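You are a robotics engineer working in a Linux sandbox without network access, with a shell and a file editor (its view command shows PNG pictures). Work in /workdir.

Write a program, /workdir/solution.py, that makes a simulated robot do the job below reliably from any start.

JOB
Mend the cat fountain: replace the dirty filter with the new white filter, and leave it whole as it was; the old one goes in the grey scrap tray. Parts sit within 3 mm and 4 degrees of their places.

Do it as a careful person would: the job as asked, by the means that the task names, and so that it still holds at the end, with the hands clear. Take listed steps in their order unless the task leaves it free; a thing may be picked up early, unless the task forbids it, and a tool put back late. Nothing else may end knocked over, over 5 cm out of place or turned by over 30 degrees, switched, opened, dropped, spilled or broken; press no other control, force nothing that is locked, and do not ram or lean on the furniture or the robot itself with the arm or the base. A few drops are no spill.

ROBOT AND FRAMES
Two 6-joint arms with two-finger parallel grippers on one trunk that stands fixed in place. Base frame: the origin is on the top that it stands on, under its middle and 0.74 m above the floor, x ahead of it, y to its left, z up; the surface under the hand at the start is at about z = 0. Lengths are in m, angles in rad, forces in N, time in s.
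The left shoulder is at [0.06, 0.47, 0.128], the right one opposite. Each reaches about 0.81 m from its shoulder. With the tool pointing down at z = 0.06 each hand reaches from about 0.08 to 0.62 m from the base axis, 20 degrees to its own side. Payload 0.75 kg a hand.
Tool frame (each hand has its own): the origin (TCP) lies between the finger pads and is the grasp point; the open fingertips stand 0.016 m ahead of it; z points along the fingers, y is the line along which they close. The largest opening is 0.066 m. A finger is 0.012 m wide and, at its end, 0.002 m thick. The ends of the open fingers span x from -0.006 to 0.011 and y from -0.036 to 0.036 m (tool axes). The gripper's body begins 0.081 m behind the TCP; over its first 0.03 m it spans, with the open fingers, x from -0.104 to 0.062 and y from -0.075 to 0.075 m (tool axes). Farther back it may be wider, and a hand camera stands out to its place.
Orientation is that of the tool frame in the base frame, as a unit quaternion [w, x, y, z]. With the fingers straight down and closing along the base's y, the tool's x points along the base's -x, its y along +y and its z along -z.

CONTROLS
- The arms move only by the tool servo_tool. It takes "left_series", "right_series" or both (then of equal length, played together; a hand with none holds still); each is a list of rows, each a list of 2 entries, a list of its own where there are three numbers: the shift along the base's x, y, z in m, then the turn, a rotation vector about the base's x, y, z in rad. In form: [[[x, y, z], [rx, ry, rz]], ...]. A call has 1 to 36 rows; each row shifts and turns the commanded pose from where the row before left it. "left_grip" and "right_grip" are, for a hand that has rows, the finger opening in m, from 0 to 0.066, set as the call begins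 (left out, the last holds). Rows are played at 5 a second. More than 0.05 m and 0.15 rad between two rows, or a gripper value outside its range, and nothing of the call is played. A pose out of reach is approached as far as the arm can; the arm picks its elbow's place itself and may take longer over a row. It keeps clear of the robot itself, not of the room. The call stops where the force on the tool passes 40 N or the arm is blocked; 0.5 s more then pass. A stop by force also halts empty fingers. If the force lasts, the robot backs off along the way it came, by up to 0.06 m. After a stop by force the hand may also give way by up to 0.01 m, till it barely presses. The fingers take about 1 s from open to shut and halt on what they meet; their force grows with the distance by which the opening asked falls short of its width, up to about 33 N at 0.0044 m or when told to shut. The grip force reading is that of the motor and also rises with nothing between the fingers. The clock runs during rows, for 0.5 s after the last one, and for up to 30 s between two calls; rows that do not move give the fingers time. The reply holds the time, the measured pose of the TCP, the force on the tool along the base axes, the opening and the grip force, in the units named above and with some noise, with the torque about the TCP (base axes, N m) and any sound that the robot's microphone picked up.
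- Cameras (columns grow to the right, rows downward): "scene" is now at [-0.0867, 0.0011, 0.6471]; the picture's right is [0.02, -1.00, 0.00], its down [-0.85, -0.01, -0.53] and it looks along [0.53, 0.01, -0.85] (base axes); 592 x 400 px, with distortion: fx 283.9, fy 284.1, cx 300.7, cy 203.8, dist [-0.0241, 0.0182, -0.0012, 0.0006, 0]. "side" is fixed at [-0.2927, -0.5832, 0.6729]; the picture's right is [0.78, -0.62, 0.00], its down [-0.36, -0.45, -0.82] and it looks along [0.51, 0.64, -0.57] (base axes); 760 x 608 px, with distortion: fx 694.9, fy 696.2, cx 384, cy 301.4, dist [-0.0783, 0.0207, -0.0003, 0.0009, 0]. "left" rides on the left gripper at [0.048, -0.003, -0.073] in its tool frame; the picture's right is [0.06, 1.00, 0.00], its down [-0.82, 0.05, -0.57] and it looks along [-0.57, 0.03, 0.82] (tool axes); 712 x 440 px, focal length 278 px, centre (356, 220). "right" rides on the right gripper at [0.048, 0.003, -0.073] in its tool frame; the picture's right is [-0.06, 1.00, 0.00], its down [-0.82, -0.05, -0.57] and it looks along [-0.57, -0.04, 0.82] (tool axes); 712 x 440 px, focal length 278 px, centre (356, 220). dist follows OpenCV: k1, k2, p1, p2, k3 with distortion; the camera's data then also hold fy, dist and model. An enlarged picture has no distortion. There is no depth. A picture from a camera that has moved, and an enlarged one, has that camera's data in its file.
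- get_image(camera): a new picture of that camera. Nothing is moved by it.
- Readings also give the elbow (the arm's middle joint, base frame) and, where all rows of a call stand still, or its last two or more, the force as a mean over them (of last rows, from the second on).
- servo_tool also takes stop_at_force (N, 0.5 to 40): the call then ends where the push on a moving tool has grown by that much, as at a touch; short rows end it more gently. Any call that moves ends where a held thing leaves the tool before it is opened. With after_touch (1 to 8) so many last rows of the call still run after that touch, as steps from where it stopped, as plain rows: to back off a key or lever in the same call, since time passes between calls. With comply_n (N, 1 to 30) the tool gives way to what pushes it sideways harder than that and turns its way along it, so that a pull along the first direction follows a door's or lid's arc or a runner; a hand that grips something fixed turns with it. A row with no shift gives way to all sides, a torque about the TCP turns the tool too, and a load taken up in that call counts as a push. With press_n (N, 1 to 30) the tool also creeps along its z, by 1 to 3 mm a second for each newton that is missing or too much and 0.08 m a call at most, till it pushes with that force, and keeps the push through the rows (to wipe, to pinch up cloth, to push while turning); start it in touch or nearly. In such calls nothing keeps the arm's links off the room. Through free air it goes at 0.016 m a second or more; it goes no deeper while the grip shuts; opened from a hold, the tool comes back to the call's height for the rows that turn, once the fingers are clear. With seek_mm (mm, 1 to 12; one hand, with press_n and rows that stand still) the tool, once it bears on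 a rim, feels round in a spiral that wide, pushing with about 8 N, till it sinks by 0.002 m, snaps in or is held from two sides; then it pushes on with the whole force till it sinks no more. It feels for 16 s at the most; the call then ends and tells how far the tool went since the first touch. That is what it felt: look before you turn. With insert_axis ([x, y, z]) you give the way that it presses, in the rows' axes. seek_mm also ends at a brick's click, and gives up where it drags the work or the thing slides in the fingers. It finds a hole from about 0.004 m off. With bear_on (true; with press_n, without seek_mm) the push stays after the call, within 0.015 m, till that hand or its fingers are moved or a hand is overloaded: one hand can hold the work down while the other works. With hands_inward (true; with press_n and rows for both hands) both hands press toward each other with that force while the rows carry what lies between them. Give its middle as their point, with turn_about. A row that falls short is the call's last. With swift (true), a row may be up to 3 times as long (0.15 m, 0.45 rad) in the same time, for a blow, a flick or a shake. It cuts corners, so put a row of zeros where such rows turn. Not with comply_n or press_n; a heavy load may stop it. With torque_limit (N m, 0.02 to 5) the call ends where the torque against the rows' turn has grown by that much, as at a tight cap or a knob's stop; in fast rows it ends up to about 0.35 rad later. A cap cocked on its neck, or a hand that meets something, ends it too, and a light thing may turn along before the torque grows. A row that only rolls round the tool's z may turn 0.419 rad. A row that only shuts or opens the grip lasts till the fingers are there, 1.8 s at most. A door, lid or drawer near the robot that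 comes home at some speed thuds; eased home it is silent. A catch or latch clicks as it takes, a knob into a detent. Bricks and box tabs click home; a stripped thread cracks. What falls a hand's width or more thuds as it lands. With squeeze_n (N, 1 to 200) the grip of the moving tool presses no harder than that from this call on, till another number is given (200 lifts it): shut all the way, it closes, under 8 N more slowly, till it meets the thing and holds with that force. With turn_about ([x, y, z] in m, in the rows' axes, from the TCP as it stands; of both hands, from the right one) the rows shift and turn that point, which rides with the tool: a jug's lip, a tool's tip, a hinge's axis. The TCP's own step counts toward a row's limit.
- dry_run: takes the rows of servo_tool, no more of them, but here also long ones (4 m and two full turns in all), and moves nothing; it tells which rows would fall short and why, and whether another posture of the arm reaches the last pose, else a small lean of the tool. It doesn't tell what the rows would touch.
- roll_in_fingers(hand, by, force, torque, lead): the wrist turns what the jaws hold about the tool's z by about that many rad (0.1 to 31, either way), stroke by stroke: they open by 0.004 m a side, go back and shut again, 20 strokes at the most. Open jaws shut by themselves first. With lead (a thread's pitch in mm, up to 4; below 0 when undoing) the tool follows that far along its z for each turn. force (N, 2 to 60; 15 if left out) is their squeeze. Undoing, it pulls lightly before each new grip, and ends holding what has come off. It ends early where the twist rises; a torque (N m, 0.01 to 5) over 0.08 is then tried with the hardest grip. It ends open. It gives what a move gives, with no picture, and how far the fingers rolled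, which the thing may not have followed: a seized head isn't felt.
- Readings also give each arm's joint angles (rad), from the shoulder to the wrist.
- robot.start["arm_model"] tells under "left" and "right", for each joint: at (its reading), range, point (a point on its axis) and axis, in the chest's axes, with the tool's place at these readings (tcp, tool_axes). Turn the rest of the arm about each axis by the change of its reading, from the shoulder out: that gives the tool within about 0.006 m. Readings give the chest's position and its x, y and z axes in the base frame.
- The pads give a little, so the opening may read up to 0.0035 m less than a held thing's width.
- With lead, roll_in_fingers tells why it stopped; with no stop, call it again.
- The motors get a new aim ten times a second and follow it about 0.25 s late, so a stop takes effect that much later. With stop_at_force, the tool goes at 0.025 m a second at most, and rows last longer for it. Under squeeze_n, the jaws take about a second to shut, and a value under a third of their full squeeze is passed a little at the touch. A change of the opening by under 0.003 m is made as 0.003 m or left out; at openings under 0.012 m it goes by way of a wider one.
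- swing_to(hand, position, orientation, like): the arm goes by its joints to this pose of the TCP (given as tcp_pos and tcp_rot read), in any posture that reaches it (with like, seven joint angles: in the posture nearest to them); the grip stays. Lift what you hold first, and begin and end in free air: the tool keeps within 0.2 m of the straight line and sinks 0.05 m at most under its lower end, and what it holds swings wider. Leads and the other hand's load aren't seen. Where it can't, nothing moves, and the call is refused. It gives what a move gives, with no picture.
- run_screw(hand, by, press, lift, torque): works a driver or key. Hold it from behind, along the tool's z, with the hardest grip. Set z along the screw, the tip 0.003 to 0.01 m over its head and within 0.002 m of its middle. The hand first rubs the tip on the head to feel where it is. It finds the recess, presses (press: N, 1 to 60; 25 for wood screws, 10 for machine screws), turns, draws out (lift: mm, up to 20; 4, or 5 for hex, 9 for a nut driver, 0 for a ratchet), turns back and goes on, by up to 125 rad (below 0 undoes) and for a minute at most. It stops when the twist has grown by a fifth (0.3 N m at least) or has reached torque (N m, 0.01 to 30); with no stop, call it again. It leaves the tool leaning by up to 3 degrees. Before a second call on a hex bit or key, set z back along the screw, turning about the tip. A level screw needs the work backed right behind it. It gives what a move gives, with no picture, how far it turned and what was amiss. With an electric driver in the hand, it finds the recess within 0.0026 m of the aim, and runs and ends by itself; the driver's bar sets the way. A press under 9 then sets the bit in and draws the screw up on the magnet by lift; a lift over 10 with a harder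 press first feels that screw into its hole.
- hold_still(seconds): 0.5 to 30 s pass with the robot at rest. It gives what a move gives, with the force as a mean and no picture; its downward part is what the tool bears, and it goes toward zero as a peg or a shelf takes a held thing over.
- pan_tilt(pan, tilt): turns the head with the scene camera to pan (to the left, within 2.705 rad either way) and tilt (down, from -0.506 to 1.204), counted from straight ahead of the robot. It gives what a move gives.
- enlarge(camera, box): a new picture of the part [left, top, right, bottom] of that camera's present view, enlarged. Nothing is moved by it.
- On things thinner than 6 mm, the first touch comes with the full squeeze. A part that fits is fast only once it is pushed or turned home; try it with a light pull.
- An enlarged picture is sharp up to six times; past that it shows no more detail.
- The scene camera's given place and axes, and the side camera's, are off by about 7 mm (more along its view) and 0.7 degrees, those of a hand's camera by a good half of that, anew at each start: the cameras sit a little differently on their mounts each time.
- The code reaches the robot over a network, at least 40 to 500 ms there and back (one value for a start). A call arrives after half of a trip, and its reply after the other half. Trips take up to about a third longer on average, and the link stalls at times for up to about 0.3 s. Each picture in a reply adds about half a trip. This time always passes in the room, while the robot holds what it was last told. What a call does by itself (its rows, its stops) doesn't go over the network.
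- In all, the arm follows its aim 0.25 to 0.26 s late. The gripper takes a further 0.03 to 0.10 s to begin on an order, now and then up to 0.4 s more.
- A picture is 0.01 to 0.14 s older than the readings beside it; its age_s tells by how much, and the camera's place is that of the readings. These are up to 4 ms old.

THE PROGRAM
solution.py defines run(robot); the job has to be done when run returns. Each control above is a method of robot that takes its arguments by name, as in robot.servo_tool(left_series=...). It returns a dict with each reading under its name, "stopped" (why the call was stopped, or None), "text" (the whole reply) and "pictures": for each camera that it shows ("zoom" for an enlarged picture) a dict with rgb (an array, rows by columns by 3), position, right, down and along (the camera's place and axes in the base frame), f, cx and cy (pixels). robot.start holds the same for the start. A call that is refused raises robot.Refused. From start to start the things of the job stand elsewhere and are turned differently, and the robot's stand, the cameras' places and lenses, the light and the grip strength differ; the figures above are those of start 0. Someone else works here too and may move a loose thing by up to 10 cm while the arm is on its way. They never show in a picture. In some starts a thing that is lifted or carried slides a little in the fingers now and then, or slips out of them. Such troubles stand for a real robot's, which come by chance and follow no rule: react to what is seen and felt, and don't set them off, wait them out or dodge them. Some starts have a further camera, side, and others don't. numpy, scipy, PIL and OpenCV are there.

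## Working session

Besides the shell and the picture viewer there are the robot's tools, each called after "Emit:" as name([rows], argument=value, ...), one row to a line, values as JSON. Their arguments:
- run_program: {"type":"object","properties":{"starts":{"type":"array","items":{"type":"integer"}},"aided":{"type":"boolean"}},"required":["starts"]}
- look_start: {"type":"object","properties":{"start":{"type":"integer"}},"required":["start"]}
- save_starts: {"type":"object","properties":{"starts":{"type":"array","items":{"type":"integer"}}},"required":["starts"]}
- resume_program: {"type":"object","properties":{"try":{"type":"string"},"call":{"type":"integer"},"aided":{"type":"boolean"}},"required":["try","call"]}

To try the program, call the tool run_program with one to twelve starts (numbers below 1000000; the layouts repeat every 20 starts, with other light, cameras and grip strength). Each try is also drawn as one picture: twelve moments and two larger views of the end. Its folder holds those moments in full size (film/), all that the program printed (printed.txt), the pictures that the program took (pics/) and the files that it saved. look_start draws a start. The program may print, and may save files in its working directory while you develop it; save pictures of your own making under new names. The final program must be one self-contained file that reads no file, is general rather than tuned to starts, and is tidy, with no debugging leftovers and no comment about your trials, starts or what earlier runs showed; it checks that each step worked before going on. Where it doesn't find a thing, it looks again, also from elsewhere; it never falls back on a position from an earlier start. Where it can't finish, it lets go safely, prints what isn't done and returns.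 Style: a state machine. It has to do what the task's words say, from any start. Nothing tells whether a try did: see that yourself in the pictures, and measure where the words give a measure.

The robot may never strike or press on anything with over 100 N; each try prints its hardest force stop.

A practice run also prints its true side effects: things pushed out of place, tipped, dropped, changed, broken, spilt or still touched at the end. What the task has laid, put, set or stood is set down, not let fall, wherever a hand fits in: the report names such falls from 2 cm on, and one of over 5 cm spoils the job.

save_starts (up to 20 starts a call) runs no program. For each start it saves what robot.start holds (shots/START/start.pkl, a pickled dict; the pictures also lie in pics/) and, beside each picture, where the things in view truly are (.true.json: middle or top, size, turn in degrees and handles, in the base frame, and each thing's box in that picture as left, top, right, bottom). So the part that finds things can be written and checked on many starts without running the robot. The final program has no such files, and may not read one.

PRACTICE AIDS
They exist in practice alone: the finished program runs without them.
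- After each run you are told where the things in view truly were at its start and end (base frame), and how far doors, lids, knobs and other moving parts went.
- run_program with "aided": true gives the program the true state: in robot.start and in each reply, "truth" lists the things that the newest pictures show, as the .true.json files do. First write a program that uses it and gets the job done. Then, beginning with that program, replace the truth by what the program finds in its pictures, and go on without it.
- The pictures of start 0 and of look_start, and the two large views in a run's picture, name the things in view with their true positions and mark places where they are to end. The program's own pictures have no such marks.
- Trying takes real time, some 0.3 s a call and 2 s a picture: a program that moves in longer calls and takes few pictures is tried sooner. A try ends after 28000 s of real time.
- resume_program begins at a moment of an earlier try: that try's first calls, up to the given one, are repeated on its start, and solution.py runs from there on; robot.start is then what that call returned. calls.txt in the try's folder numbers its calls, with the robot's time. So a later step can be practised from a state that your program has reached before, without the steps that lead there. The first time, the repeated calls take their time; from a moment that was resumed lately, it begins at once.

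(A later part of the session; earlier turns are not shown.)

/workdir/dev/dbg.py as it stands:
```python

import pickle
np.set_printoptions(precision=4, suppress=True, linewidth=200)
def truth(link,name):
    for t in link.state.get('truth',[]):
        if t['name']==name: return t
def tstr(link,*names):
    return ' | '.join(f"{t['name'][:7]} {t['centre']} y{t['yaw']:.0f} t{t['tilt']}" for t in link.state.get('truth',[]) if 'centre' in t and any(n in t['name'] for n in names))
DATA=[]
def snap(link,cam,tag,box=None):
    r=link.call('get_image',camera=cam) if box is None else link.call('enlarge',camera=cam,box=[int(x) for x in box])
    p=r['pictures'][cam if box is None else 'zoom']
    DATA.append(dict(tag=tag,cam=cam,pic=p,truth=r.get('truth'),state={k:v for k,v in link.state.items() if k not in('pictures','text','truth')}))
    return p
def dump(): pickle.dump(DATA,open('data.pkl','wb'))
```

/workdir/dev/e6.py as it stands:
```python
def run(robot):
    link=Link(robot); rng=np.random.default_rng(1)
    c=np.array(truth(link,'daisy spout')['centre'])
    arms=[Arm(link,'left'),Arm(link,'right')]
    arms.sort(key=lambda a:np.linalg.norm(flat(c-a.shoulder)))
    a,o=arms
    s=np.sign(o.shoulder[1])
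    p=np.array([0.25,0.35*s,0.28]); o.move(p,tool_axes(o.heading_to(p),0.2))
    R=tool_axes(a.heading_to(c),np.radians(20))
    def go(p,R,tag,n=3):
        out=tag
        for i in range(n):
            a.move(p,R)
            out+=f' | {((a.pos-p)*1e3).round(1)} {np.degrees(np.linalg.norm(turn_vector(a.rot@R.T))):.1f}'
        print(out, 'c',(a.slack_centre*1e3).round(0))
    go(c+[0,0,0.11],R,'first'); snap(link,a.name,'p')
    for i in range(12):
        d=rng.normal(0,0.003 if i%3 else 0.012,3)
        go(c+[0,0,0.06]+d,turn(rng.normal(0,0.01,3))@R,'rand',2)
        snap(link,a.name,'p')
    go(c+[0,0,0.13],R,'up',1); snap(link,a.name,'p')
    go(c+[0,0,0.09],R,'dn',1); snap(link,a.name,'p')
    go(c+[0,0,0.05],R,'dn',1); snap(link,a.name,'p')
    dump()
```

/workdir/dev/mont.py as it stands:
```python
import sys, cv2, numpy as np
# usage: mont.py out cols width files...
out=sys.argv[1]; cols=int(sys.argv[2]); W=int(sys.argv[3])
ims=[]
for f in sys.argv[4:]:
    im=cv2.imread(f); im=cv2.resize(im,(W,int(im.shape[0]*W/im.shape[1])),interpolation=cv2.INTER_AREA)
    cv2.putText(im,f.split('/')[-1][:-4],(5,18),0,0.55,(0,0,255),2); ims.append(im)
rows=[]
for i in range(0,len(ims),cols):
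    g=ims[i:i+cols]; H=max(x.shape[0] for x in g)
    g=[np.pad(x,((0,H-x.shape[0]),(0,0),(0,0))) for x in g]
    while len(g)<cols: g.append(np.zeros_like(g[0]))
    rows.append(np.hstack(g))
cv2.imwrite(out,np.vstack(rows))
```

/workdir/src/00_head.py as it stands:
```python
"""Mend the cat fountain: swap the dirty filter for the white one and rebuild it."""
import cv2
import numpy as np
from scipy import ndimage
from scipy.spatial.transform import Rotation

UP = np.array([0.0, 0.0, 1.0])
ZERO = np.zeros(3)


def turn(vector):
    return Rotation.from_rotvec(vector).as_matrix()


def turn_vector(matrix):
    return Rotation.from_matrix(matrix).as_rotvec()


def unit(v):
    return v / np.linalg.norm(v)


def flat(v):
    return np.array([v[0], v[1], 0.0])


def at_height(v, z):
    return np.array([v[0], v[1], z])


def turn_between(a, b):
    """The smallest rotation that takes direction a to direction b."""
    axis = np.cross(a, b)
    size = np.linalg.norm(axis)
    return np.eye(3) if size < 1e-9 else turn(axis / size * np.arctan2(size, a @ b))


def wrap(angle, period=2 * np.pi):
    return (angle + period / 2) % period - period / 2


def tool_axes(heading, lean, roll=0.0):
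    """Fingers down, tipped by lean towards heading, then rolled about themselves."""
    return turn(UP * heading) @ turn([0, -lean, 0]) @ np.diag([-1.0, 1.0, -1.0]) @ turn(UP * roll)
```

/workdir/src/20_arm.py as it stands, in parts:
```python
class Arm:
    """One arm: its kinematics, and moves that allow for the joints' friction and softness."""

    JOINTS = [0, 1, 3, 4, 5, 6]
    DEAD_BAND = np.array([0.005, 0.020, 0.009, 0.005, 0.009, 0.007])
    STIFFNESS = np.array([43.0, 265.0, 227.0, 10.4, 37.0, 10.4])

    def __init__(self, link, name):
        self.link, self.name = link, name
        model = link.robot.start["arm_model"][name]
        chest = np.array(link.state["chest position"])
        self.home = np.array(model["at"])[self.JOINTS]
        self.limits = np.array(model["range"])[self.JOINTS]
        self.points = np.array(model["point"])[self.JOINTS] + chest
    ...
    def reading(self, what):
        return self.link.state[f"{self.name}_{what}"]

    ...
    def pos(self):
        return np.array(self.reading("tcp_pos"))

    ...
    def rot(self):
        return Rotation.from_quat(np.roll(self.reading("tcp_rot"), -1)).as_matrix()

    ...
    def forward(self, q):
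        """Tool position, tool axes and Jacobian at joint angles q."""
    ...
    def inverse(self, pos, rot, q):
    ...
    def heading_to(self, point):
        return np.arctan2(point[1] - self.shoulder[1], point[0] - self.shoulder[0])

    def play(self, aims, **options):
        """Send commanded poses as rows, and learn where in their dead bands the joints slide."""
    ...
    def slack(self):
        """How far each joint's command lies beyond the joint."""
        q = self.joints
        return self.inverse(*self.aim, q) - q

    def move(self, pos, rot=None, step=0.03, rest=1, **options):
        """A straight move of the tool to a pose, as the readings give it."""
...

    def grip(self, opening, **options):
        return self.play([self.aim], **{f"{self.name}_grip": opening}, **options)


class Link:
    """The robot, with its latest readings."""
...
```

View /workdir/pics/a.png

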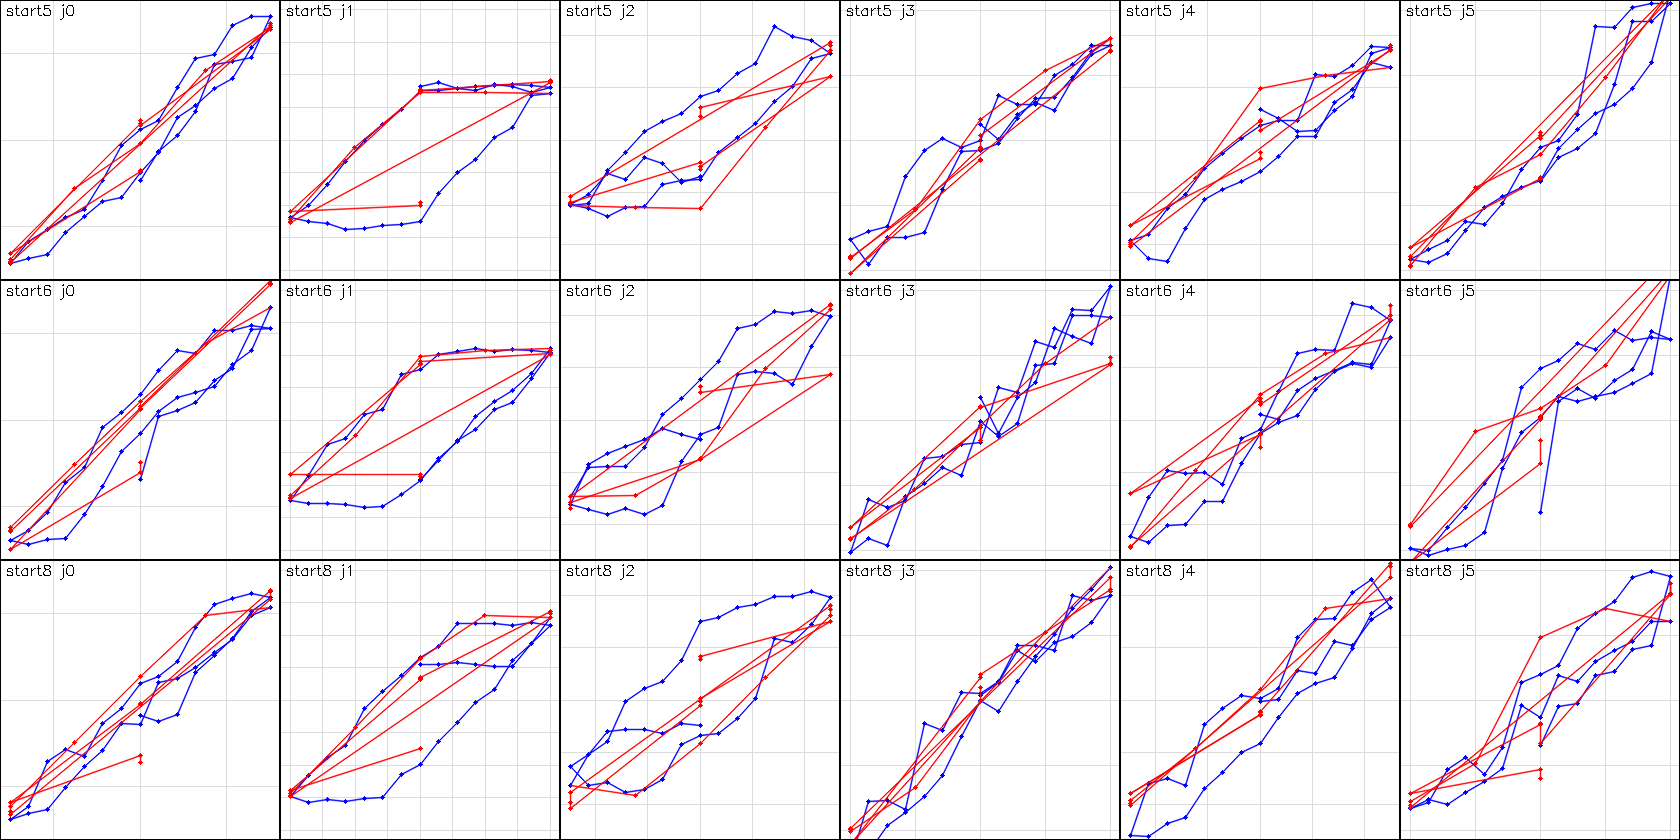

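```bash
cd /workdir; python3 - <<'EOF'
import re
s=open('src/20_arm.py').read()
s=s.replace("[0.005, 0.020, 0.009, 0.005, 0.009, 0.007]","[0.0015, 0.015, 0.005, 0.001, 0.0025, 0.002]")
s=s.replace("rest=1","rest=2")
open('src/20_arm.py','w').write(s)
EOF
cat src/00_head.py src/20_arm.py dev/dbg.py dev/e6.py > solution.py
```

```text
(no output)
```

Emit:
run_program(starts=[8,12], aided=true)

```text
start 8: the program ran to its end; ended at 47 s after 47 calls; force stops 0; side effects: none; picture: runs/010_start8/film.png
truly, at the start (base frame, m): fountain tank middle [0.216, -0.113, 0.064], turned -85.0 degrees; white filter middle [0.142, 0.1, 0.016], turned -112.0 degrees; teal dish middle [0.216, -0.113, 0.098], turned -85.0 degrees; daisy spout middle [0.216, -0.113, 0.131], turned -85.0 degrees; scrap top [0.286, -0.392, 0.004], turned -90.0 degrees; grey scrap tray middle [0.286, -0.392, 0.018], turned -90.0 degrees; leaflet middle [0.508, -0.087, 0.133], turned -85.0 degrees
truly, at the end (base frame, m): fountain tank middle [0.216, -0.113, 0.064], turned -85.0 degrees; white filter middle [0.142, 0.1, 0.016], turned -112.0 degrees; teal dish middle [0.216, -0.113, 0.098], turned -85.0 degrees; daisy spout middle [0.216, -0.113, 0.131], turned -85.0 degrees; scrap top [0.286, -0.392, 0.004], turned -90.0 degrees; leaflet middle [0.508, -0.087, 0.133], turned -85.0 degrees; grey scrap tray middle [0.286, -0.392, 0.018], turned -90.0 degrees
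first | [-0.6 -1.7 -6.9] 0.9 | [-2.6 -1.1 -2.9] 0.7 | [ 0.6 -0.6 -1. ] 0.1 c [ 1. -5. -6.  0.  2.  4.]
rand | [-0.  -0.6 -0.8] 0.1 | [-0.6 -0.4 -1.5] 0.2 c [ 1. -5. -8.  0.  2.  4.]
rand | [-0.3  0.5  1.7] 0.2 | [-0.6  0.6  0.2] 0.6 c [ 1. -7. -7.  0.  6.  4.]
rand | [-0.7  1.   2.8] 0.5 | [-1.  -0.6 -1.7] 0.4 c [ 1. -3. -8.  0.  6.  4.]
rand | [-2.1 -0.3  0.3] 0.2 | [ 0.4 -0.6 -1.5] 0.4 c [ 0. -4. -8. -0.  1.  4.]
rand | [-0.7  0.3  2.1] 0.6 | [ 0.6 -0.1 -1.7] 0.7 c [-4. -5. -5.  1. -2. -4.]
rand | [ 0.3 -1.3 -2.3] 0.4 | [0.3 0.1 1.6] 0.4 c [-1. -3. -9. -1. -3.  1.]
rand | [1.3 1.6 3.2] 1.0 | [-0.8  0.2 -1.4] 0.4 c [ 2. -2. -6. -8.  3.  1.]
rand | [-1.4 -2.5 -3.5] 0.7 | [-1.3  1.2  0.1] 0.3 c [  2.  -2. -14.  -5.   3.   1.]
rand | [-0.7  1.1 -0.9] 0.4 | [-0.2  0.3  1.8] 0.2 c [ -0.  -5. -11.  -5.   2.   1.]
rand | [-0.1  1.   3.2] 0.4 | [ 0.2 -0.  -0.3] 0.2 c [-1. -3. -6. -5.  2.  4.]
rand | [ 0.3 -1.5 -1.6] 0.3 | [-0.7 -0.  -2.5] 0.5 c [-3. -1. -7. -3.  4.  2.]
rand | [ 0.3 -0.2  0. ] 0.4 | [-0.   0.1  0.3] 0.5 c [-2. -1. -7. -4. -1.  2.]
up | [ 0.8  0.  -2. ] 0.5 c [ -3.  -3. -12.   2.   4.  -7.]
dn | [ 0.5 -0.1  2.8] 0.4 c [ 1. -3. -2. -4. -7.  5.]
dn | [ 0.2 -0.7 -0.9] 0.3 c [ 1.  0. -9. -4.  0.  5.]

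start 12: the program ran to its end; ended at 46 s after 47 calls; force stops 0; side effects: none; picture: runs/010_start12/film.png
truly, at the start (base frame, m): fountain tank middle [0.22, 0.151, 0.064], turned -93.0 degrees; white filter middle [0.187, 0.347, 0.016], turned -106.0 degrees; teal dish middle [0.22, 0.151, 0.098], turned -93.0 degrees; daisy spout middle [0.22, 0.151, 0.131], turned -93.0 degrees; scrap top [0.286, -0.179, 0.004], turned -90.0 degrees; leaflet middle [0.513, 0.138, 0.133], turned -93.0 degrees; grey scrap tray middle [0.286, -0.179, 0.018], turned -90.0 degrees
truly, at the end (base frame, m): fountain tank middle [0.22, 0.151, 0.064], turned -93.0 degrees; white filter middle [0.187, 0.347, 0.016], turned -106.0 degrees; teal dish middle [0.22, 0.151, 0.098], turned -93.0 degrees; daisy spout middle [0.22, 0.151, 0.131], turned -93.0 degrees; scrap top [0.286, -0.179, 0.004], turned -90.0 degrees; leaflet middle [0.513, 0.138, 0.133], turned -93.0 degrees; grey scrap tray middle [0.286, -0.179, 0.018], turned -90.0 degrees
first | [-0.7  1.3 -4.1] 0.6 | [-0.5  0.8 -1.9] 0.6 | [ 0.3 -1.   0.8] 0.1 c [  3.  -1. -12.  -6.  -5.   6.]
rand | [ 1.4 -1.2  2.7] 0.4 | [ 0.3 -0.5  0.3] 0.5 c [  3.  -1.  -7. -11.  -6.   3.]
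rand | [ 0.8  1.1 -2.3] 0.4 | [ 0.9 -1.5  0.5] 0.3 c [  3.  -0. -12.  -5.  -2.   2.]
rand | [ 0.  -0.8 -0.6] 0.1 | [ 0.1 -0.   0.5] 0.3 c [  3.  -0. -12.  -5.  -2.   2.]
rand | [ 0.4 -0.9 -1. ] 0.2 | [ 0.5 -0.7 -0.7] 0.2 c [  1.  -0. -12.  -5.  -2.   0.]
rand | [ 0.5 -1.7 -2.1] 0.3 | [ 0.7 -0.9  1.8] 0.3 c [  1.  -8. -11.  -5.   3.   0.]
rand | [0.  0.9 0.5] 0.3 | [ 0.1 -0.1 -0.2] 0.3 c [  4.  -8. -10.  -6.   2.   6.]
rand | [-0.7  1.  -0.3] 0.1 | [-0.4 -0.8 -0.4] 0.1 c [  4.  -5. -14.  -9.   4.   8.]
rand | [-0.3 -2.2  2.6] 0.4 | [0.1 0.6 1. ] 0.4 c [-1. -6. -6. -4.  4.  6.]
rand | [-0.9  0.1  0.6] 0.2 | [-0.3  1.2  0.3] 0.4 c [-3. -5. -5. -2.  4.  6.]
rand | [-0.9  2.5 -3. ] 0.8 | [ 1.2 -0.7 -0.6] 0.4 c [  2.  -6. -14.  -5.   7.   8.]
rand | [ 0.7 -0.4  3.7] 0.4 | [-0.7 -0.2  0.5] 0.6 c [ 3. -6.  0. -7. -7.  8.]
rand | [-0.8  0.  -0.7] 0.3 | [ 0.2  0.3 -2.1] 0.2 c [ 2. -5.  0. -7. -1.  8.]
up | [ 0.5  2.  -2.3] 0.4 c [ 6. -4. -7. -8. -2. 13.]
dn | [ 0.  -0.7  0.7] 0.4 c [ 6. -4. -5. -8. -1. 13.]
dn | [-0.3 -1.4  1.9] 0.3 c [ 6. -6.  2. -8. -5. 13.]
```

```bash
cd /workdir; cat > src/10_view.py <<'EOF'

class View:
    """A picture with its camera."""

    def __init__(self, picture):
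        self.rgb = cv2.GaussianBlur(picture["rgb"].astype(np.float32), (0, 0), 0.6)
        self.size = np.array(self.rgb.shape[1::-1])
        self.position = np.array(picture["position"], float)
        axes = np.array([picture["right"], picture["down"], picture["along"]], float)
        self.axes = Rotation.from_matrix(axes).as_matrix()
        self.focal = np.array([picture["f"], picture.get("fy", picture["f"])])
        self.centre = np.array([picture["cx"], picture["cy"]]) - 0.5
        self.distortion = np.array(picture.get("dist", np.zeros(5)), float)
        self._channels = {}

    def project(self, points):
        local = (np.asarray(points) - self.position) @ self.axes.T
        xy = local[..., :2] / np.maximum(local[..., 2:], 1e-3)
        return (xy + self._distort(xy)) * self.focal + self.centre

    def _distort(self, xy):
        k1, k2, p1, p2, k3 = self.distortion
        x, y = xy[..., 0], xy[..., 1]
        r2 = np.minimum(x * x + y * y, 4.0)
        radial = r2 * (k1 + r2 * (k2 + r2 * k3))
        return np.stack([x * radial + 2 * p1 * x * y + p2 * (r2 + 2 * x * x),
                         y * radial + 2 * p2 * x * y + p1 * (r2 + 2 * y * y)], -1)

    def on_plane(self, pixels, height):
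        """Where the rays through pixels meet a level plane."""
        xy = seen = (np.asarray(pixels, float) - self.centre) / self.focal
        for _ in range(6):
            xy = seen - self._distort(xy)
        rays = np.concatenate([xy, np.ones_like(xy[..., :1])], -1) @ self.axes
        return self.position + rays * (height - self.position[2]) / np.minimum(rays[..., 2:], -1e-3)

    def sees(self, points, margin=2):
        pixels = self.project(points)
        ahead = (np.asarray(points) - self.position) @ self.axes[2] > 0.02
        return ahead & np.all((pixels > margin) & (pixels < self.size - 1 - margin), -1)

    def channel(self, name):
        """A grey picture in which one material stands out."""
        if name not in self._channels:
            self._channels[name] = CHANNELS[name](*np.moveaxis(self.rgb, -1, 0)).astype(np.float32)
        return self._channels[name]

    def sample(self, name, pixels):
        pixels = np.moveaxis(pixels, -1, 0)[::-1]
        return ndimage.map_coordinates(self.channel(name), pixels, order=1, mode="nearest")


def robot_mask(r, g, b):
    top = np.maximum(np.maximum(r, g), b)
    black = (top < 62) & (top - np.minimum(np.minimum(r, g), b) < 10 + 0.22 * top)
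    black = cv2.morphologyEx(black.astype(np.uint8), cv2.MORPH_OPEN, np.ones((7, 7), np.uint8))
    return cv2.dilate(black, np.ones((7, 7), np.uint8))


CHANNELS = {
    "teal": lambda r, g, b: g - r,
    "white": lambda r, g, b: b - 0.4 * r,
    "yellow": lambda r, g, b: g - b,
    "light": lambda r, g, b: (r + g + b) / 3,
    "dark": lambda r, g, b: -(r + g + b) / 3,
    "robot": robot_mask,
}


class Pose:
    """Where a round part is: the middle of its foot, and its axes."""

    def __init__(self, pos, rot=np.eye(3)):
        self.pos, self.rot = np.array(pos, float), rot

    def __call__(self, local):
        return self.pos + np.asarray(local) @ self.rot.T

    def local(self, point):
        return (point - self.pos) @ self.rot

    def nudged(self, change):
        return Pose(self.pos + change[:3], turn(change[3:]) @ self.rot)

    @property
    def axis(self):
        return self.rot[:, 2]

    @property
    def yaw(self):
        level = turn_between(self.axis, UP) @ self.rot
        return np.arctan2(level[1, 0], level[0, 0])


class Edges:
    """Points on edges of a part, each with the way along the edge and the way out of the material."""

    def __init__(self, channel, points, along, outward, contrast=8.0, reach=np.inf):
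        self.channel, self.points, self.along, self.outward = channel, points, along, outward
        self.contrast, self.reach = contrast, reach


def spokes_of(count, phase=0.0):
    angles = phase + np.arange(count) * 2 * np.pi / count
    return np.stack([np.cos(angles), np.sin(angles), 0 * angles], -1)


def circle(channel, radius, height, count=72, keep=None, **options):
    out = spokes_of(count)
    points = out * radius + UP * height
    chosen = slice(None) if keep is None else keep(points, out)
    return Edges(channel, points[chosen], np.cross(UP, out)[chosen], out[chosen], **options)


def find_edges(view, pose, edges, span):
    """Search across each predicted edge; gives the points, normals and pixels of those found."""
    points = pose(edges.points)
    pixels = view.project(points)
    along = view.project(pose(edges.points + 1e-4 * edges.along)) - pixels
    outward = view.project(pose(edges.points + 1e-4 * edges.outward)) - pixels
    normals = along[:, ::-1] * [1, -1] / (np.linalg.norm(along, axis=1, keepdims=True) + 1e-12)
    normals *= np.where(np.sum(normals * outward, 1) < 0, -1, 1)[:, None]
    span = min(span, edges.reach)
    offsets = np.arange(-np.ceil(span) - 1.5, np.ceil(span) + 1.6, 0.5)
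    track = pixels[:, None] + offsets[:, None] * normals[:, None]
    profile = view.sample(edges.channel, track)
    fall, offsets, track = profile[:, :-4] - profile[:, 4:], offsets[2:-2], track[:, 2:-2]
    hidden = (view.sample("robot", track) > 0.3) | np.any((track < 2) | (track > view.size - 3), -1)
    score = np.where(hidden, 0, fall) * np.exp(-0.5 * (offsets / span) ** 2)
    rows, best = np.arange(len(points)), 1 + np.argmax(score[:, 1:-1], 1)
    before, peak, after = fall[rows, best - 1], fall[rows, best], fall[rows, best + 1]
    shift = np.clip(0.5 * (before - after) / np.minimum(before - 2 * peak + after, -1e-6), -1.5, 1.5)
    found = pixels + (offsets[best] + 0.5 * shift)[:, None] * normals
    visible = view.sees(points) & ~hidden[:, len(offsets) // 2]
    good = view.sees(points) & ~hidden[rows, best] & (peak > edges.contrast)
    return edges.points[good], normals[good], found[good], int(visible.sum())


def fit_pose(view, model, pose, spans, tilt_spread=0.06, axis=UP, height=None):
    """Fit a part's pose to its edges, with ever narrower searches.

    The part's axis is drawn towards axis, and its foot towards height = (z, spread) if given.
    The pose comes back with the count and the share of the visible edge points that agree.
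    """
    for span in spans:
        found = [find_edges(view, pose, edges, span) for edges in model(pose.local(view.position))]
        points, normals, pixels = (np.concatenate([f[i] for f in found]) for i in range(3))
        scale = max(0.25 * span, 0.6)

        def misses(p):
            return np.sum((view.project(p(points)) - pixels) * normals, 1)

        def priors(p):
            lean = np.cross(axis, p.axis) / tilt_spread
            return np.r_[lean, 0.0 if height is None else (p.pos[2] - height[0]) / height[1]] * 2 * scale

        for _ in range(4):
            miss, prior = misses(pose), priors(pose)
            weight = np.r_[1 / np.sqrt(1 + (miss / scale) ** 2) ** 2, np.ones(4)]
            error = np.r_[miss, prior]
            moved = [pose.nudged(1e-5 * e) for e in np.eye(6)]
            jac = np.stack([(np.r_[misses(p), priors(p)] - error) / 1e-5 for p in moved], 1) * weight[:, None]
            damping = np.diag([1e4] * 3 + [1e2] * 3) * scale ** 2
            pose = pose.nudged(-np.linalg.solve(jac.T @ jac + damping, jac.T @ (error * weight)))
    pose.support = int(np.sum(np.abs(misses(pose)) < 1.2))
    pose.share = pose.support / max(sum(f[3] for f in found), 1)
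    return pose

EOF
cat > dev/vis.py <<'EOF'
import sys,pickle,glob,json,os
exec(open('/workdir/src/00_head.py').read()); exec(open('/workdir/src/10_view.py').read())
if os.path.exists('/workdir/src/12_parts.py'): exec(open('/workdir/src/12_parts.py').read())
np.set_printoptions(precision=4,suppress=True,linewidth=200)
def load(run): return pickle.load(open(f'/workdir/runs/{run}/data.pkl','rb'))
def tr(d,name):
    for t in d['truth'] or []:
        if t['name']==name: return t
def draw(view,pose,model,im=None,S=2,span=3):
    if im is None: im=cv2.resize(view.rgb.astype(np.uint8)[:,:,::-1].copy(),None,fx=S,fy=S,interpolation=cv2.INTER_CUBIC)
    for e in model(pose.local(view.position)):
        for p in view.project(pose(e.points))[view.sees(pose(e.points))]: cv2.circle(im,tuple(((p+0.5)*S-0.5).round().astype(int)),1,(0,0,255),-1)
        P,n,px,_=find_edges(view,pose,e,span)
        for p in px: cv2.circle(im,tuple(((p+0.5)*S-0.5).round().astype(int)),1,(0,255,0),-1)
    return im
def rectify(view,pose,z,half=0.1,N=800):
    g=np.linspace(-half,half,N); X,Y=np.meshgrid(g,-g)
    px=view.project(pose(np.stack([X,Y,0*X+z],-1))).astype(np.float32)
    return cv2.remap(view.rgb,px[...,0],px[...,1],cv2.INTER_CUBIC).clip(0,255).astype(np.uint8)[:,:,::-1].copy()
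EOF
cat > dev/t1.py <<'EOF'
exec(open('dev/vis.py').read())
D=load('010_start12')
d=D[13]; v=View(d['pic']); t=tr(d,'teal dish'); print(t)
model=lambda eye:[circle('teal',0.086,0.012,120)]
p=fit_pose(v,model,Pose([*t['centre'][:2],0.081]),[30,20,10,5,3,2])
print(p.pos,p.axis,p.support,p.share)
im=draw(v,p,model,S=1)
r=rectify(v,p,0.005,0.1,700)
for k in range(10,100,10): cv2.circle(r,(350,350),int(k*3.5),(0,0,255),1)
cv2.imwrite('pics/a.png',np.hstack([np.pad(im,((0,260),(0,0),(0,0))),r]))
EOF
python3 dev/t1.py
```

```text
{'name': 'teal dish', 'centre': [0.22, 0.151, 0.098], 'size': [0.172, 0.172, 0.034], 'yaw': -93.0, 'tilt': 0, 'foot_top_z': [0.081, 0.115]}
[0.1956 0.1384 0.0917] [0.0611 0.0551 0.9966] 63 1.0
```

View /workdir/pics/a.png

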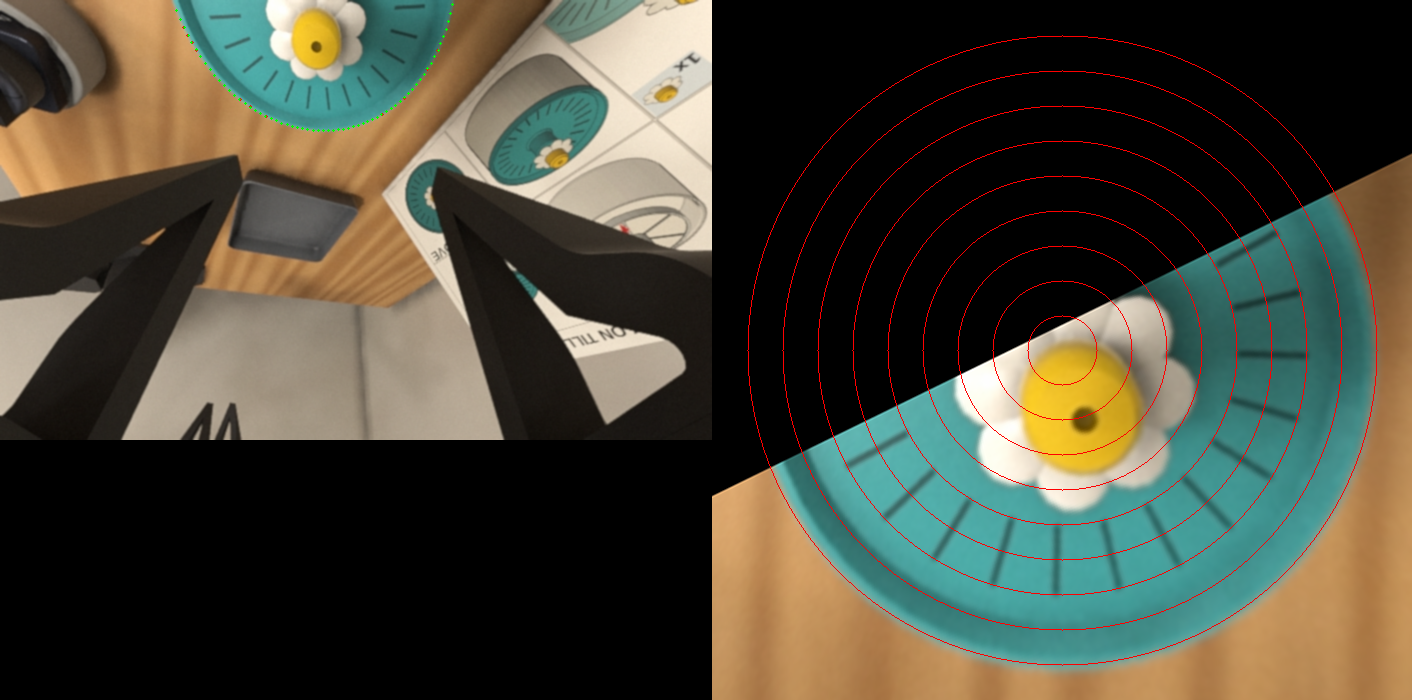

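```bash
cd /workdir; cat > dev/e8.py <<'EOF'
def run(robot):
    link=Link(robot); log=[]
    for name,p,lean,roll in (('left',[0.16,0.22,0.05],20,0),('right',[0.13,-0.13,0.05],45,1.57)):
        a=Arm(link,name); p=np.array(p)
        R=tool_axes(a.heading_to(p),np.radians(lean),roll)
        a.move(p+UP*0.15,R); a.grip(0.0); a.move(p,R)
        a.move(p-UP*0.04,R,step=0.006); 
        q0=a.joints; qa=a.inverse(*a.aim,q0); J=a.forward(q0)[2]; p0=a.pos
        u=unit(flat(p-a.shoulder)); t=np.cross(UP,u)
        for F in [(0,0,5),(0,0,10),(0,0,15),(0,0,20),(4,0,20),(-4,0,20),(0,4,20),(0,-4,20),(0,0,20),(0,0,10)]:
            f=F[0]*u+F[1]*t-F[2]*UP
            e=J[:3].T@f/a.STIFFNESS
            r=a.play([a.forward(qa+e)[:2]]*4)
            q=a.joints; Fr=np.array(r[name+'_mean force']); tau=-a.forward(q)[2].T@np.r_[Fr,r[name+'_torque']]
            print(name,F,'read',np.array([-Fr@u,-Fr@t,Fr[2]]).round(1),'dp',(np.array([u,t,UP])@(a.pos-p0)*1e3).round(1),'e',(a.slack()*1e3).round(0),'tau',tau.round(2),r['stopped'])
        a.move(p+UP*0.2,R)
EOF
cat src/00_head.py src/20_arm.py dev/dbg.py dev/e8.py > solution.py
```

```text
(no output)
```

Emit:
run_program(starts=[6], aided=true)

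```text
start 6: the program ran to its end; ended at 53 s after 30 calls; force stops 1, the hardest at 46 N; side effects: none; picture: runs/011_start6/film.png
truly, at the start (base frame, m): fountain tank middle [0.257, 0.085, 0.064], turned -89.0 degrees; white filter middle [0.33, 0.322, 0.016], turned -82.0 degrees; teal dish middle [0.257, 0.085, 0.098], turned -89.0 degrees; daisy spout middle [0.257, 0.085, 0.131], turned -89.0 degrees; scrap top [0.321, -0.215, 0.004], turned -90.0 degrees; leaflet middle [0.55, 0.092, 0.133], turned -89.0 degrees; grey scrap tray middle [0.321, -0.215, 0.018], turned -90.0 degrees
truly, at the end (base frame, m): fountain tank middle [0.257, 0.085, 0.064], turned -89.0 degrees; white filter middle [0.33, 0.322, 0.016], turned -82.0 degrees; teal dish middle [0.257, 0.085, 0.098], turned -89.0 degrees; daisy spout middle [0.257, 0.085, 0.131], turned -89.0 degrees; scrap top [0.321, -0.215, 0.004], turned -90.0 degrees; grey scrap tray middle [0.321, -0.215, 0.018], turned -90.0 degrees; leaflet middle [0.55, 0.092, 0.133], turned -89.0 degrees
18.   3.  22. -10.] tau [0.28 4.02 7.64 0.11 3.2  0.04] None
left (0, 0, 20) read [-15.6  -1.4  11.5] dp [-1.4 -0.5 -0.1] e [ -3.  22.  24.   5.  27. -14.] tau [ 0.38  5.21  9.93  0.09  4.13 -0.01] None
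left (4, 0, 20) read [-4.2 -1.6 18.2] dp [-1.5 -0.6 -0.2] e [-3. 20. 16.  2.  8. -5.] tau [ 0.47  5.07  6.28  0.13  1.75 -0.01] None
left (-4, 0, 20) read [-19.7  -1.   16.1] dp [-2.9 -1.1  0. ] e [-5. 27. 29.  3. 41. -9.] tau [ 0.25  6.92 12.88  0.11  5.25  0.04] None
left (0, 4, 20) read [-11.3  12.9  15.9] dp [-3.2 -0.9  0. ] e [-30.  25.  23. -23.  17. -10.] tau [-3.34  5.81  9.21 -1.17  3.52 -0.13] None
left (0, -4, 20) read [ -6.8 -13.9  17.9] dp [-3.3 -0.9 -0.1] e [ 18.  25.  22.  40.  19. -17.] tau [3.62 5.65 7.66 1.26 2.59 0.15] None
left (0, 0, 20) read [-8.6 -1.6 15.4] dp [-3.3 -1.  -0.1] e [-5. 26. 21.  4. 20. -3.] tau [0.35 5.26 7.83 0.19 2.86 0.09] None
left (0, 0, 10) read [ 3.1 -2.1 15.2] dp [-3.3 -1.  -0.1] e [ -5.  15.  11.   5.  -0. -11.] tau [0.45 3.7  2.69 0.27 0.4  0.11] None
right (0, 0, 5) read [-3.8  0.6 -1.7] dp [-8.   1.3 -8.5] e [ -16.  421.  134.  419. -194. -440.] tau [ 0.12 -0.19  0.95  0.07  0.45  0.05] None
right (0, 0, 10) read [-4.6  0.1 -2.9] dp [-17.5   2.7 -14. ] e [ -12.  438.  128.  166. -208. -180.] tau [-0.01 -0.5   0.89  0.03  0.51  0.03] None
right (0, 0, 15) read [-5.5  0.2 -2.6] dp [-25.4   3.3 -15.9] e [ -15.  462.  128.  145. -230. -157.] tau [ 0.03 -0.32  1.32 -0.02  0.71 -0.02] None
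right (0, 0, 20) read [-5.5  0.3 -2.8] dp [-32.7   3.3 -19.4] e [ -16.  477.  128.  133. -244. -156.] tau [ 0.08 -0.36  1.27 -0.01  0.7  -0.02] None
right (4, 0, 20) read [-0.5  0.  -0.4] dp [-30.1   2.4 -17.4] e [ -17.  477.  122.  192. -244. -215.] tau [ 0.   -0.23 -0.09  0.02 -0.11  0.02] None
right (-4, 0, 20) read [-5.6 -0.5 -2.7] dp [-38.9   4.1 -20.4] e [ -17.  493.  128.  109. -259. -122.] tau [-0.2  -0.24  1.4   0.05  0.81  0.06] None
right (0, 4, 20) read [-1.4  0.5  0.5] dp [-34.5   9.3 -16.9] e [  -0.  493.  122.  110. -257. -115.] tau [ 0.18  0.03  0.45 -0.02  0.05 -0.03] None
right (0, -4, 20) read [ 0.5  0.2 -1. ] dp [-36.9  -3.8 -18.7] e [ -26.  493.  120.  140. -248. -166.] tau [ 0.07 -0.16 -0.33 -0.04 -0.02 -0.04] None
right (0, 0, 20) read [-0.4 -0.1  1.3] dp [-34.7   1.6 -16.9] e [ -11.  494.  120.  139. -245. -160.] tau [-0.05  0.28  0.42  0.05  0.06  0.05] None
right (0, 0, 10) read [ 4.2 -0.   1. ] dp [-21.2   1.4 -10.4] e [ -11.  463.  119.  197. -220. -215.] tau [ 0.08 -0.08 -1.36 -0.07 -0.7  -0.07] None
```

```bash
cd /workdir; head -3 runs/011_start6/printed.txt; ls runs/011_start6/film; python3 dev/mont.py pics/a.png 3 500 $(ls runs/011_start6/film/*.png | sed -n '6,11p')
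```

```text
left (0, 0, 5) read [-3.3 -1.9  3.4] dp [-0.1 -0.3  0. ] e [ -4.   6.   5.  12.  10. -17.] tau [ 0.53  1.42  2.41  0.11  0.99 -0.02] None
left (0, 0, 10) read [-8.4 -1.5  5.9] dp [-0.3 -0.4 -0.1] e [ -6.  10.  12.  15.  16. -21.] tau [ 0.4   2.78  5.32  0.11  2.25 -0.  ] None
left (0, 0, 15) read [-12.   -1.1   8.8] dp [-0.8 -0.6 -0.1] e [ -3.  16.  18.   3.  22. -10.] tau [0.28 4.02 7.64 0.11 3.2  0.04] None
00_0s.png
01_5s.png
02_11s.png
03_11s.png
04_17s.png
05_23s.png
06_31s.png
07_37s.png
08_43s.png
09_43s.png
10_49s.png
11_53s.png
```

View /workdir/pics/a.png

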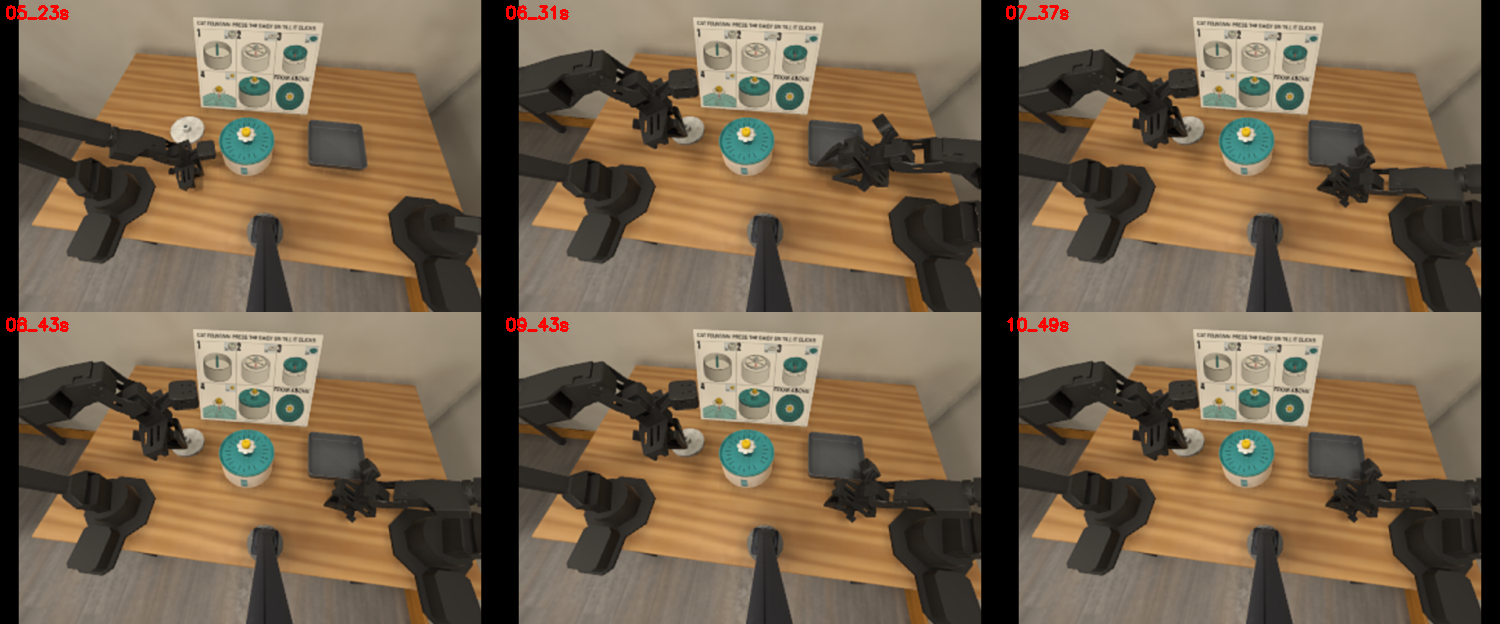

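```bash
cd /workdir; python3 - <<'EOF'
s=open('src/20_arm.py').read()
s=s.replace("[43.0, 265.0, 227.0, 10.4, 37.0, 10.4]","[145.0, 250.0, 400.0, 40.0, 90.0, 20.0]")
s=s.replace('''    def grip(self''','''    def push(self, force, rows=3, **options):
        """Add a force to what the tool exerts on something that holds it in place."""
        q = self.inverse(*self.aim, self.joints)
        change = self.forward(q)[2][:3].T @ force / self.STIFFNESS
        return self.play([self.forward(q + change * k / rows)[:2] for k in range(1, rows + 1)], **options)

    def grip(self''')
open('src/20_arm.py','w').write(s)
EOF
cat >> dev/dbg.py <<'EOF'
def zoom(link,cam,tag,p,half):
    P=link.robot.start['pictures'].get(cam) if cam in('scene','side') else None
    if P is None: P=snap(link,cam,tag+'_full')
    v=View(P); u=v.project(np.array(p)); H,W=P['rgb'].shape[:2]; hh=half*P['f']/((np.array(p)-v.position)@v.axes[2]); hw=hh*W/H
    return snap(link,cam,tag,[max(0,u[0]-hw),max(0,u[1]-hh),min(W,u[0]+hw),min(H,u[1]+hh)])
EOF
cat > dev/e9.py <<'EOF'
def run(robot):
    link=Link(robot)
    L,Rr=Arm(link,'left'),Arm(link,'right')
    def T(n): return np.array(truth(link,n)['centre'])
    def both(tag,p,half):
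        zoom(link,'scene',tag,p,half); zoom(link,'side',tag,p,half*0.8)
    def go(a,p,R=None,n=2,**k):
        for i in range(n):
            a.move(p,R,**k)
            if np.linalg.norm(a.pos-p)<0.0015: break
    def approach(a,p,tag,lean=18):
        R=tool_axes(a.heading_to(p),np.radians(lean)); u=unit(flat(p-a.shoulder))
        a.move(at_height(a.pos,0.22)); a.move(at_height(p-0.07*u,0.22),R)
        a.move(p-0.07*u+UP*0.08,R); snap(link,a.name,tag+'_look')
        go(a,p+UP*0.04,R); snap(link,a.name,tag+'_hover'); zoom(link,a.name,tag+'_hoverz',p,0.045)
        go(a,p,R,step=0.012); a.grip(0.0); snap(link,a.name,tag+'_grip'); print(tag,a.pos,a.reading('opening'))
    def carry(a,p,tag,lean=18):
        R=tool_axes(a.heading_to(p),np.radians(lean))
        a.move(at_height(a.pos,0.185),step=0.012); snap(link,a.name,tag+'_held'); a.move(at_height(p,0.185),R); a.move(p+UP*0.02,R); go(a,p,R,step=0.008,n=1)
        print('placed',tstr(link,tag)); a.grip(0.066); a.move(a.pos+UP*0.06)
    c=flat(T('fountain tank'))
    both('whole',c+UP*0.08,0.11); both('daisy',c+UP*0.12,0.05); both('white',T('white filter'),0.07)
    zoom(link,'scene','tray',T('grey scrap tray'),0.13)
    approach(L,c+UP*0.148,'daisy')
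    u=unit(flat(c-Rr.shoulder)); Ro=tool_axes(Rr.heading_to(c),np.radians(45),np.pi/2)
    p=c-0.057*u+UP*0.11
    Rr.move(p-0.1*u+UP*0.1,Ro); snap(link,'right','holder_look'); Rr.grip(0.0); go(Rr,p+UP*0.02,Ro); snap(link,'right','holder_hover')
    Rr.move(p-UP*0.003,Ro,step=0.006); print(Rr.pos,tstr(link,'dish','tank'))
    for i in range(4):
        Rr.push(-UP*5); print('press',Rr.pos,Rr.reading('force'),tstr(link,'dish','tank'))
    z=L.pos[2]
    for i in range(12):
        L.push(UP*3); print('pull',L.pos,L.reading('force'),Rr.pos,Rr.reading('force'),tstr(link,'dish','tank'))
        if L.pos[2]>z+0.003: break
    L.move(L.pos+UP*0.03,step=0.008); snap(link,'left','daisy_off'); both('daisy_off',c+UP*0.13,0.05); 
    Rr.move(Rr.pos+UP*0.03,step=0.01); snap(link,'right','daisy_off'); Rr.move(p-0.2*u+UP*0.12,tool_axes(Rr.heading_to(c),np.radians(20))); Rr.grip(0.066)
    print(tstr(link,'dish','tank'))
    carry(L,np.array([0.08,0.15,0.031]),'daisy'); snap(link,'left','daisy_table'); L.move(L.pos+UP*0.12)
    both('nodaisy',c+UP*0.1,0.06)
    approach(L,c+UP*0.118,'dish')
    L.move(at_height(L.pos,0.175),step=0.012); both('dish_above',c+UP*0.09,0.125)
    carry(L,np.array([0.17,0.275,0.037]),'dish'); snap(link,'left','dish_table'); L.move(L.pos+UP*0.1)
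    both('dirty',c+UP*0.07,0.1); snap(link,'scene','all')
    approach(L,flat(T('dirty filter'))+UP*0.089,'dirty')
    L.move(at_height(L.pos,0.175),step=0.012); both('dirty_above',c+UP*0.09,0.125); print(tstr(link,'dirty','tank'))
    carry(L,np.array([0.1,0.0,0.034])+[0.33,0.19,0],'dirty'); snap(link,'left','dirty_table');
    L.move(at_height(L.pos,0.22)); u=unit(flat(c-L.shoulder)); R=tool_axes(L.heading_to(c),np.radians(18))
    L.move(c-0.07*u+UP*0.2,R); snap(link,'left','empty_look'); L.move(c+UP*0.175,R); snap(link,'left','empty_hover');L.move(c-0.2*u+UP*0.22,R)
    both('empty',c+UP*0.07,0.1); both('stem',c+UP*0.1,0.04); snap(link,'scene','all')
    dump()
EOF
sed -i 's/np.array(\[0.1,0.0,0.034\])+\[0.33,0.19,0\]/np.array([0.13,-0.07,0.034])/' dev/e9.py
cat src/00_head.py src/10_view.py src/20_arm.py dev/dbg.py dev/e9.py > solution.py
```

```text
(no output)
```

Emit:
run_program(starts=[6], aided=true)

```text
start 6: the program ran to its end; ended at 143 s after 122 calls; force stops 0; side effects: none; picture: runs/012_start6/film.png
truly, at the start (base frame, m): fountain tank middle [0.257, 0.085, 0.064], turned -89.0 degrees; white filter middle [0.33, 0.322, 0.016], turned -82.0 degrees; teal dish middle [0.257, 0.085, 0.098], turned -89.0 degrees; daisy spout middle [0.257, 0.085, 0.131], turned -89.0 degrees; scrap top [0.321, -0.215, 0.004], turned -90.0 degrees; leaflet middle [0.55, 0.092, 0.133], turned -89.0 degrees; grey scrap tray middle [0.321, -0.215, 0.018], turned -90.0 degrees
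truly, at the end (base frame, m): fountain tank middle [0.257, 0.085, 0.064], turned -89.0 degrees; white filter middle [0.33, 0.322, 0.016], turned -82.0 degrees; teal dish middle [0.168, 0.274, 0.017], turned -86.0 degrees; daisy spout middle [0.078, 0.156, 0.014], turned -109.0 degrees; dirty filter middle [0.128, -0.073, 0.016], turned -107.0 degrees; scrap top [0.321, -0.215, 0.004], turned -90.0 degrees; grey scrap tray middle [0.321, -0.215, 0.018], turned -90.0 degrees; leaflet middle [0.55, 0.092, 0.133], turned -89.0 degrees
daisy [0.2574 0.0837 0.1485] 0.0255
[0.2395 0.0331 0.1116] fountai [0.257, 0.085, 0.064] y-89 t0 | teal di [0.257, 0.086, 0.098] y-89 t0
press [0.2388 0.0335 0.1113] [-0.6, -1.6, 9.1] fountai [0.257, 0.085, 0.064] y-89 t0 | teal di [0.257, 0.086, 0.098] y-89 t0
press [0.2389 0.0334 0.1112] [1.5, 0.8, 14.0] fountai [0.257, 0.085, 0.064] y-89 t0 | teal di [0.257, 0.086, 0.098] y-89 t0
press [0.2389 0.0333 0.1111] [0.8, 3.3, 17.2] fountai [0.257, 0.085, 0.064] y-89 t0 | teal di [0.257, 0.086, 0.098] y-89 t0
press [0.2386 0.0333 0.1111] [1.4, 4.4, 20.4] fountai [0.257, 0.085, 0.064] y-89 t0 | teal di [0.257, 0.085, 0.098] y-89 t0
pull [0.2575 0.0833 0.1485] [-2.4, 4.9, -5.4] [0.2386 0.0332 0.1111] [2.1, 2.1, 22.5] fountai [0.257, 0.085, 0.064] y-89 t0 | teal di [0.257, 0.085, 0.098] y-89 t0
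pull [0.2572 0.0832 0.1483] [-0.9, 3.4, -0.9] [0.2386 0.0331 0.1111] [1.7, 1.2, 22.9] fountai [0.257, 0.085, 0.064] y-89 t0 | teal di [0.257, 0.085, 0.098] y-89 t0
pull [0.2571 0.0831 0.1484] [-2.2, 4.4, -1.9] [0.2389 0.0329 0.111 ] [1.5, -0.3, 23.9] fountai [0.257, 0.085, 0.064] y-89 t0 | teal di [0.257, 0.085, 0.098] y-89 t0
pull [0.2572 0.0829 0.1485] [-2.3, 4.2, -6.9] [0.2389 0.0328 0.111 ] [1.2, -1.2, 24.2] fountai [0.257, 0.085, 0.064] y-89 t0 | teal di [0.257, 0.085, 0.098] y-89 t0
pull [0.2572 0.0828 0.1485] [-1.0, 5.4, -10.0] [0.2389 0.0327 0.111 ] [1.7, -2.2, 24.6] fountai [0.257, 0.084, 0.064] y-89 t0 | teal di [0.257, 0.085, 0.098] y-89 t0
pull [0.2576 0.0823 0.1486] [-1.4, 4.8, -7.4] [0.2389 0.0326 0.111 ] [-0.1, -3.7, 26.9] fountai [0.257, 0.084, 0.064] y-89 t0 | teal di [0.257, 0.085, 0.098] y-89 t0
pull [0.2576 0.0821 0.1488] [-2.0, 4.9, -13.3] [0.239  0.0324 0.111 ] [0.9, -4.0, 26.2] fountai [0.257, 0.084, 0.064] y-89 t1 | teal di [0.257, 0.084, 0.098] y-89 t1
pull [0.2576 0.0818 0.1489] [-1.9, 6.1, -18.4] [0.2388 0.0324 0.111 ] [-0.1, -5.6, 27.1] fountai [0.257, 0.084, 0.064] y-89 t1 | teal di [0.257, 0.084, 0.098] y-89 t1
pull [0.2606 0.0755 0.1616] [0.6, -0.8, -2.8] [0.2385 0.0323 0.111 ] [0.5, -0.4, 23.6] fountai [0.257, 0.085, 0.064] y-89 t0 | teal di [0.256, 0.084, 0.098] y-89 t0
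fountai [0.257, 0.085, 0.064] y-89 t0 | teal di [0.256, 0.084, 0.098] y-89 t0
placed daisy s [0.078, 0.153, 0.016] y-109 t12
dish [0.2563 0.0846 0.116 ] 0.0309
placed teal di [0.168, 0.274, 0.017] y-86 t0
dirty [0.2564 0.0846 0.0879] 0.027
fountai [0.257, 0.085, 0.064] y-89 t0 | dirty f [0.257, 0.083, 0.153] y-88 t0
placed dirty f [0.128, -0.073, 0.016] y-107 t0
```

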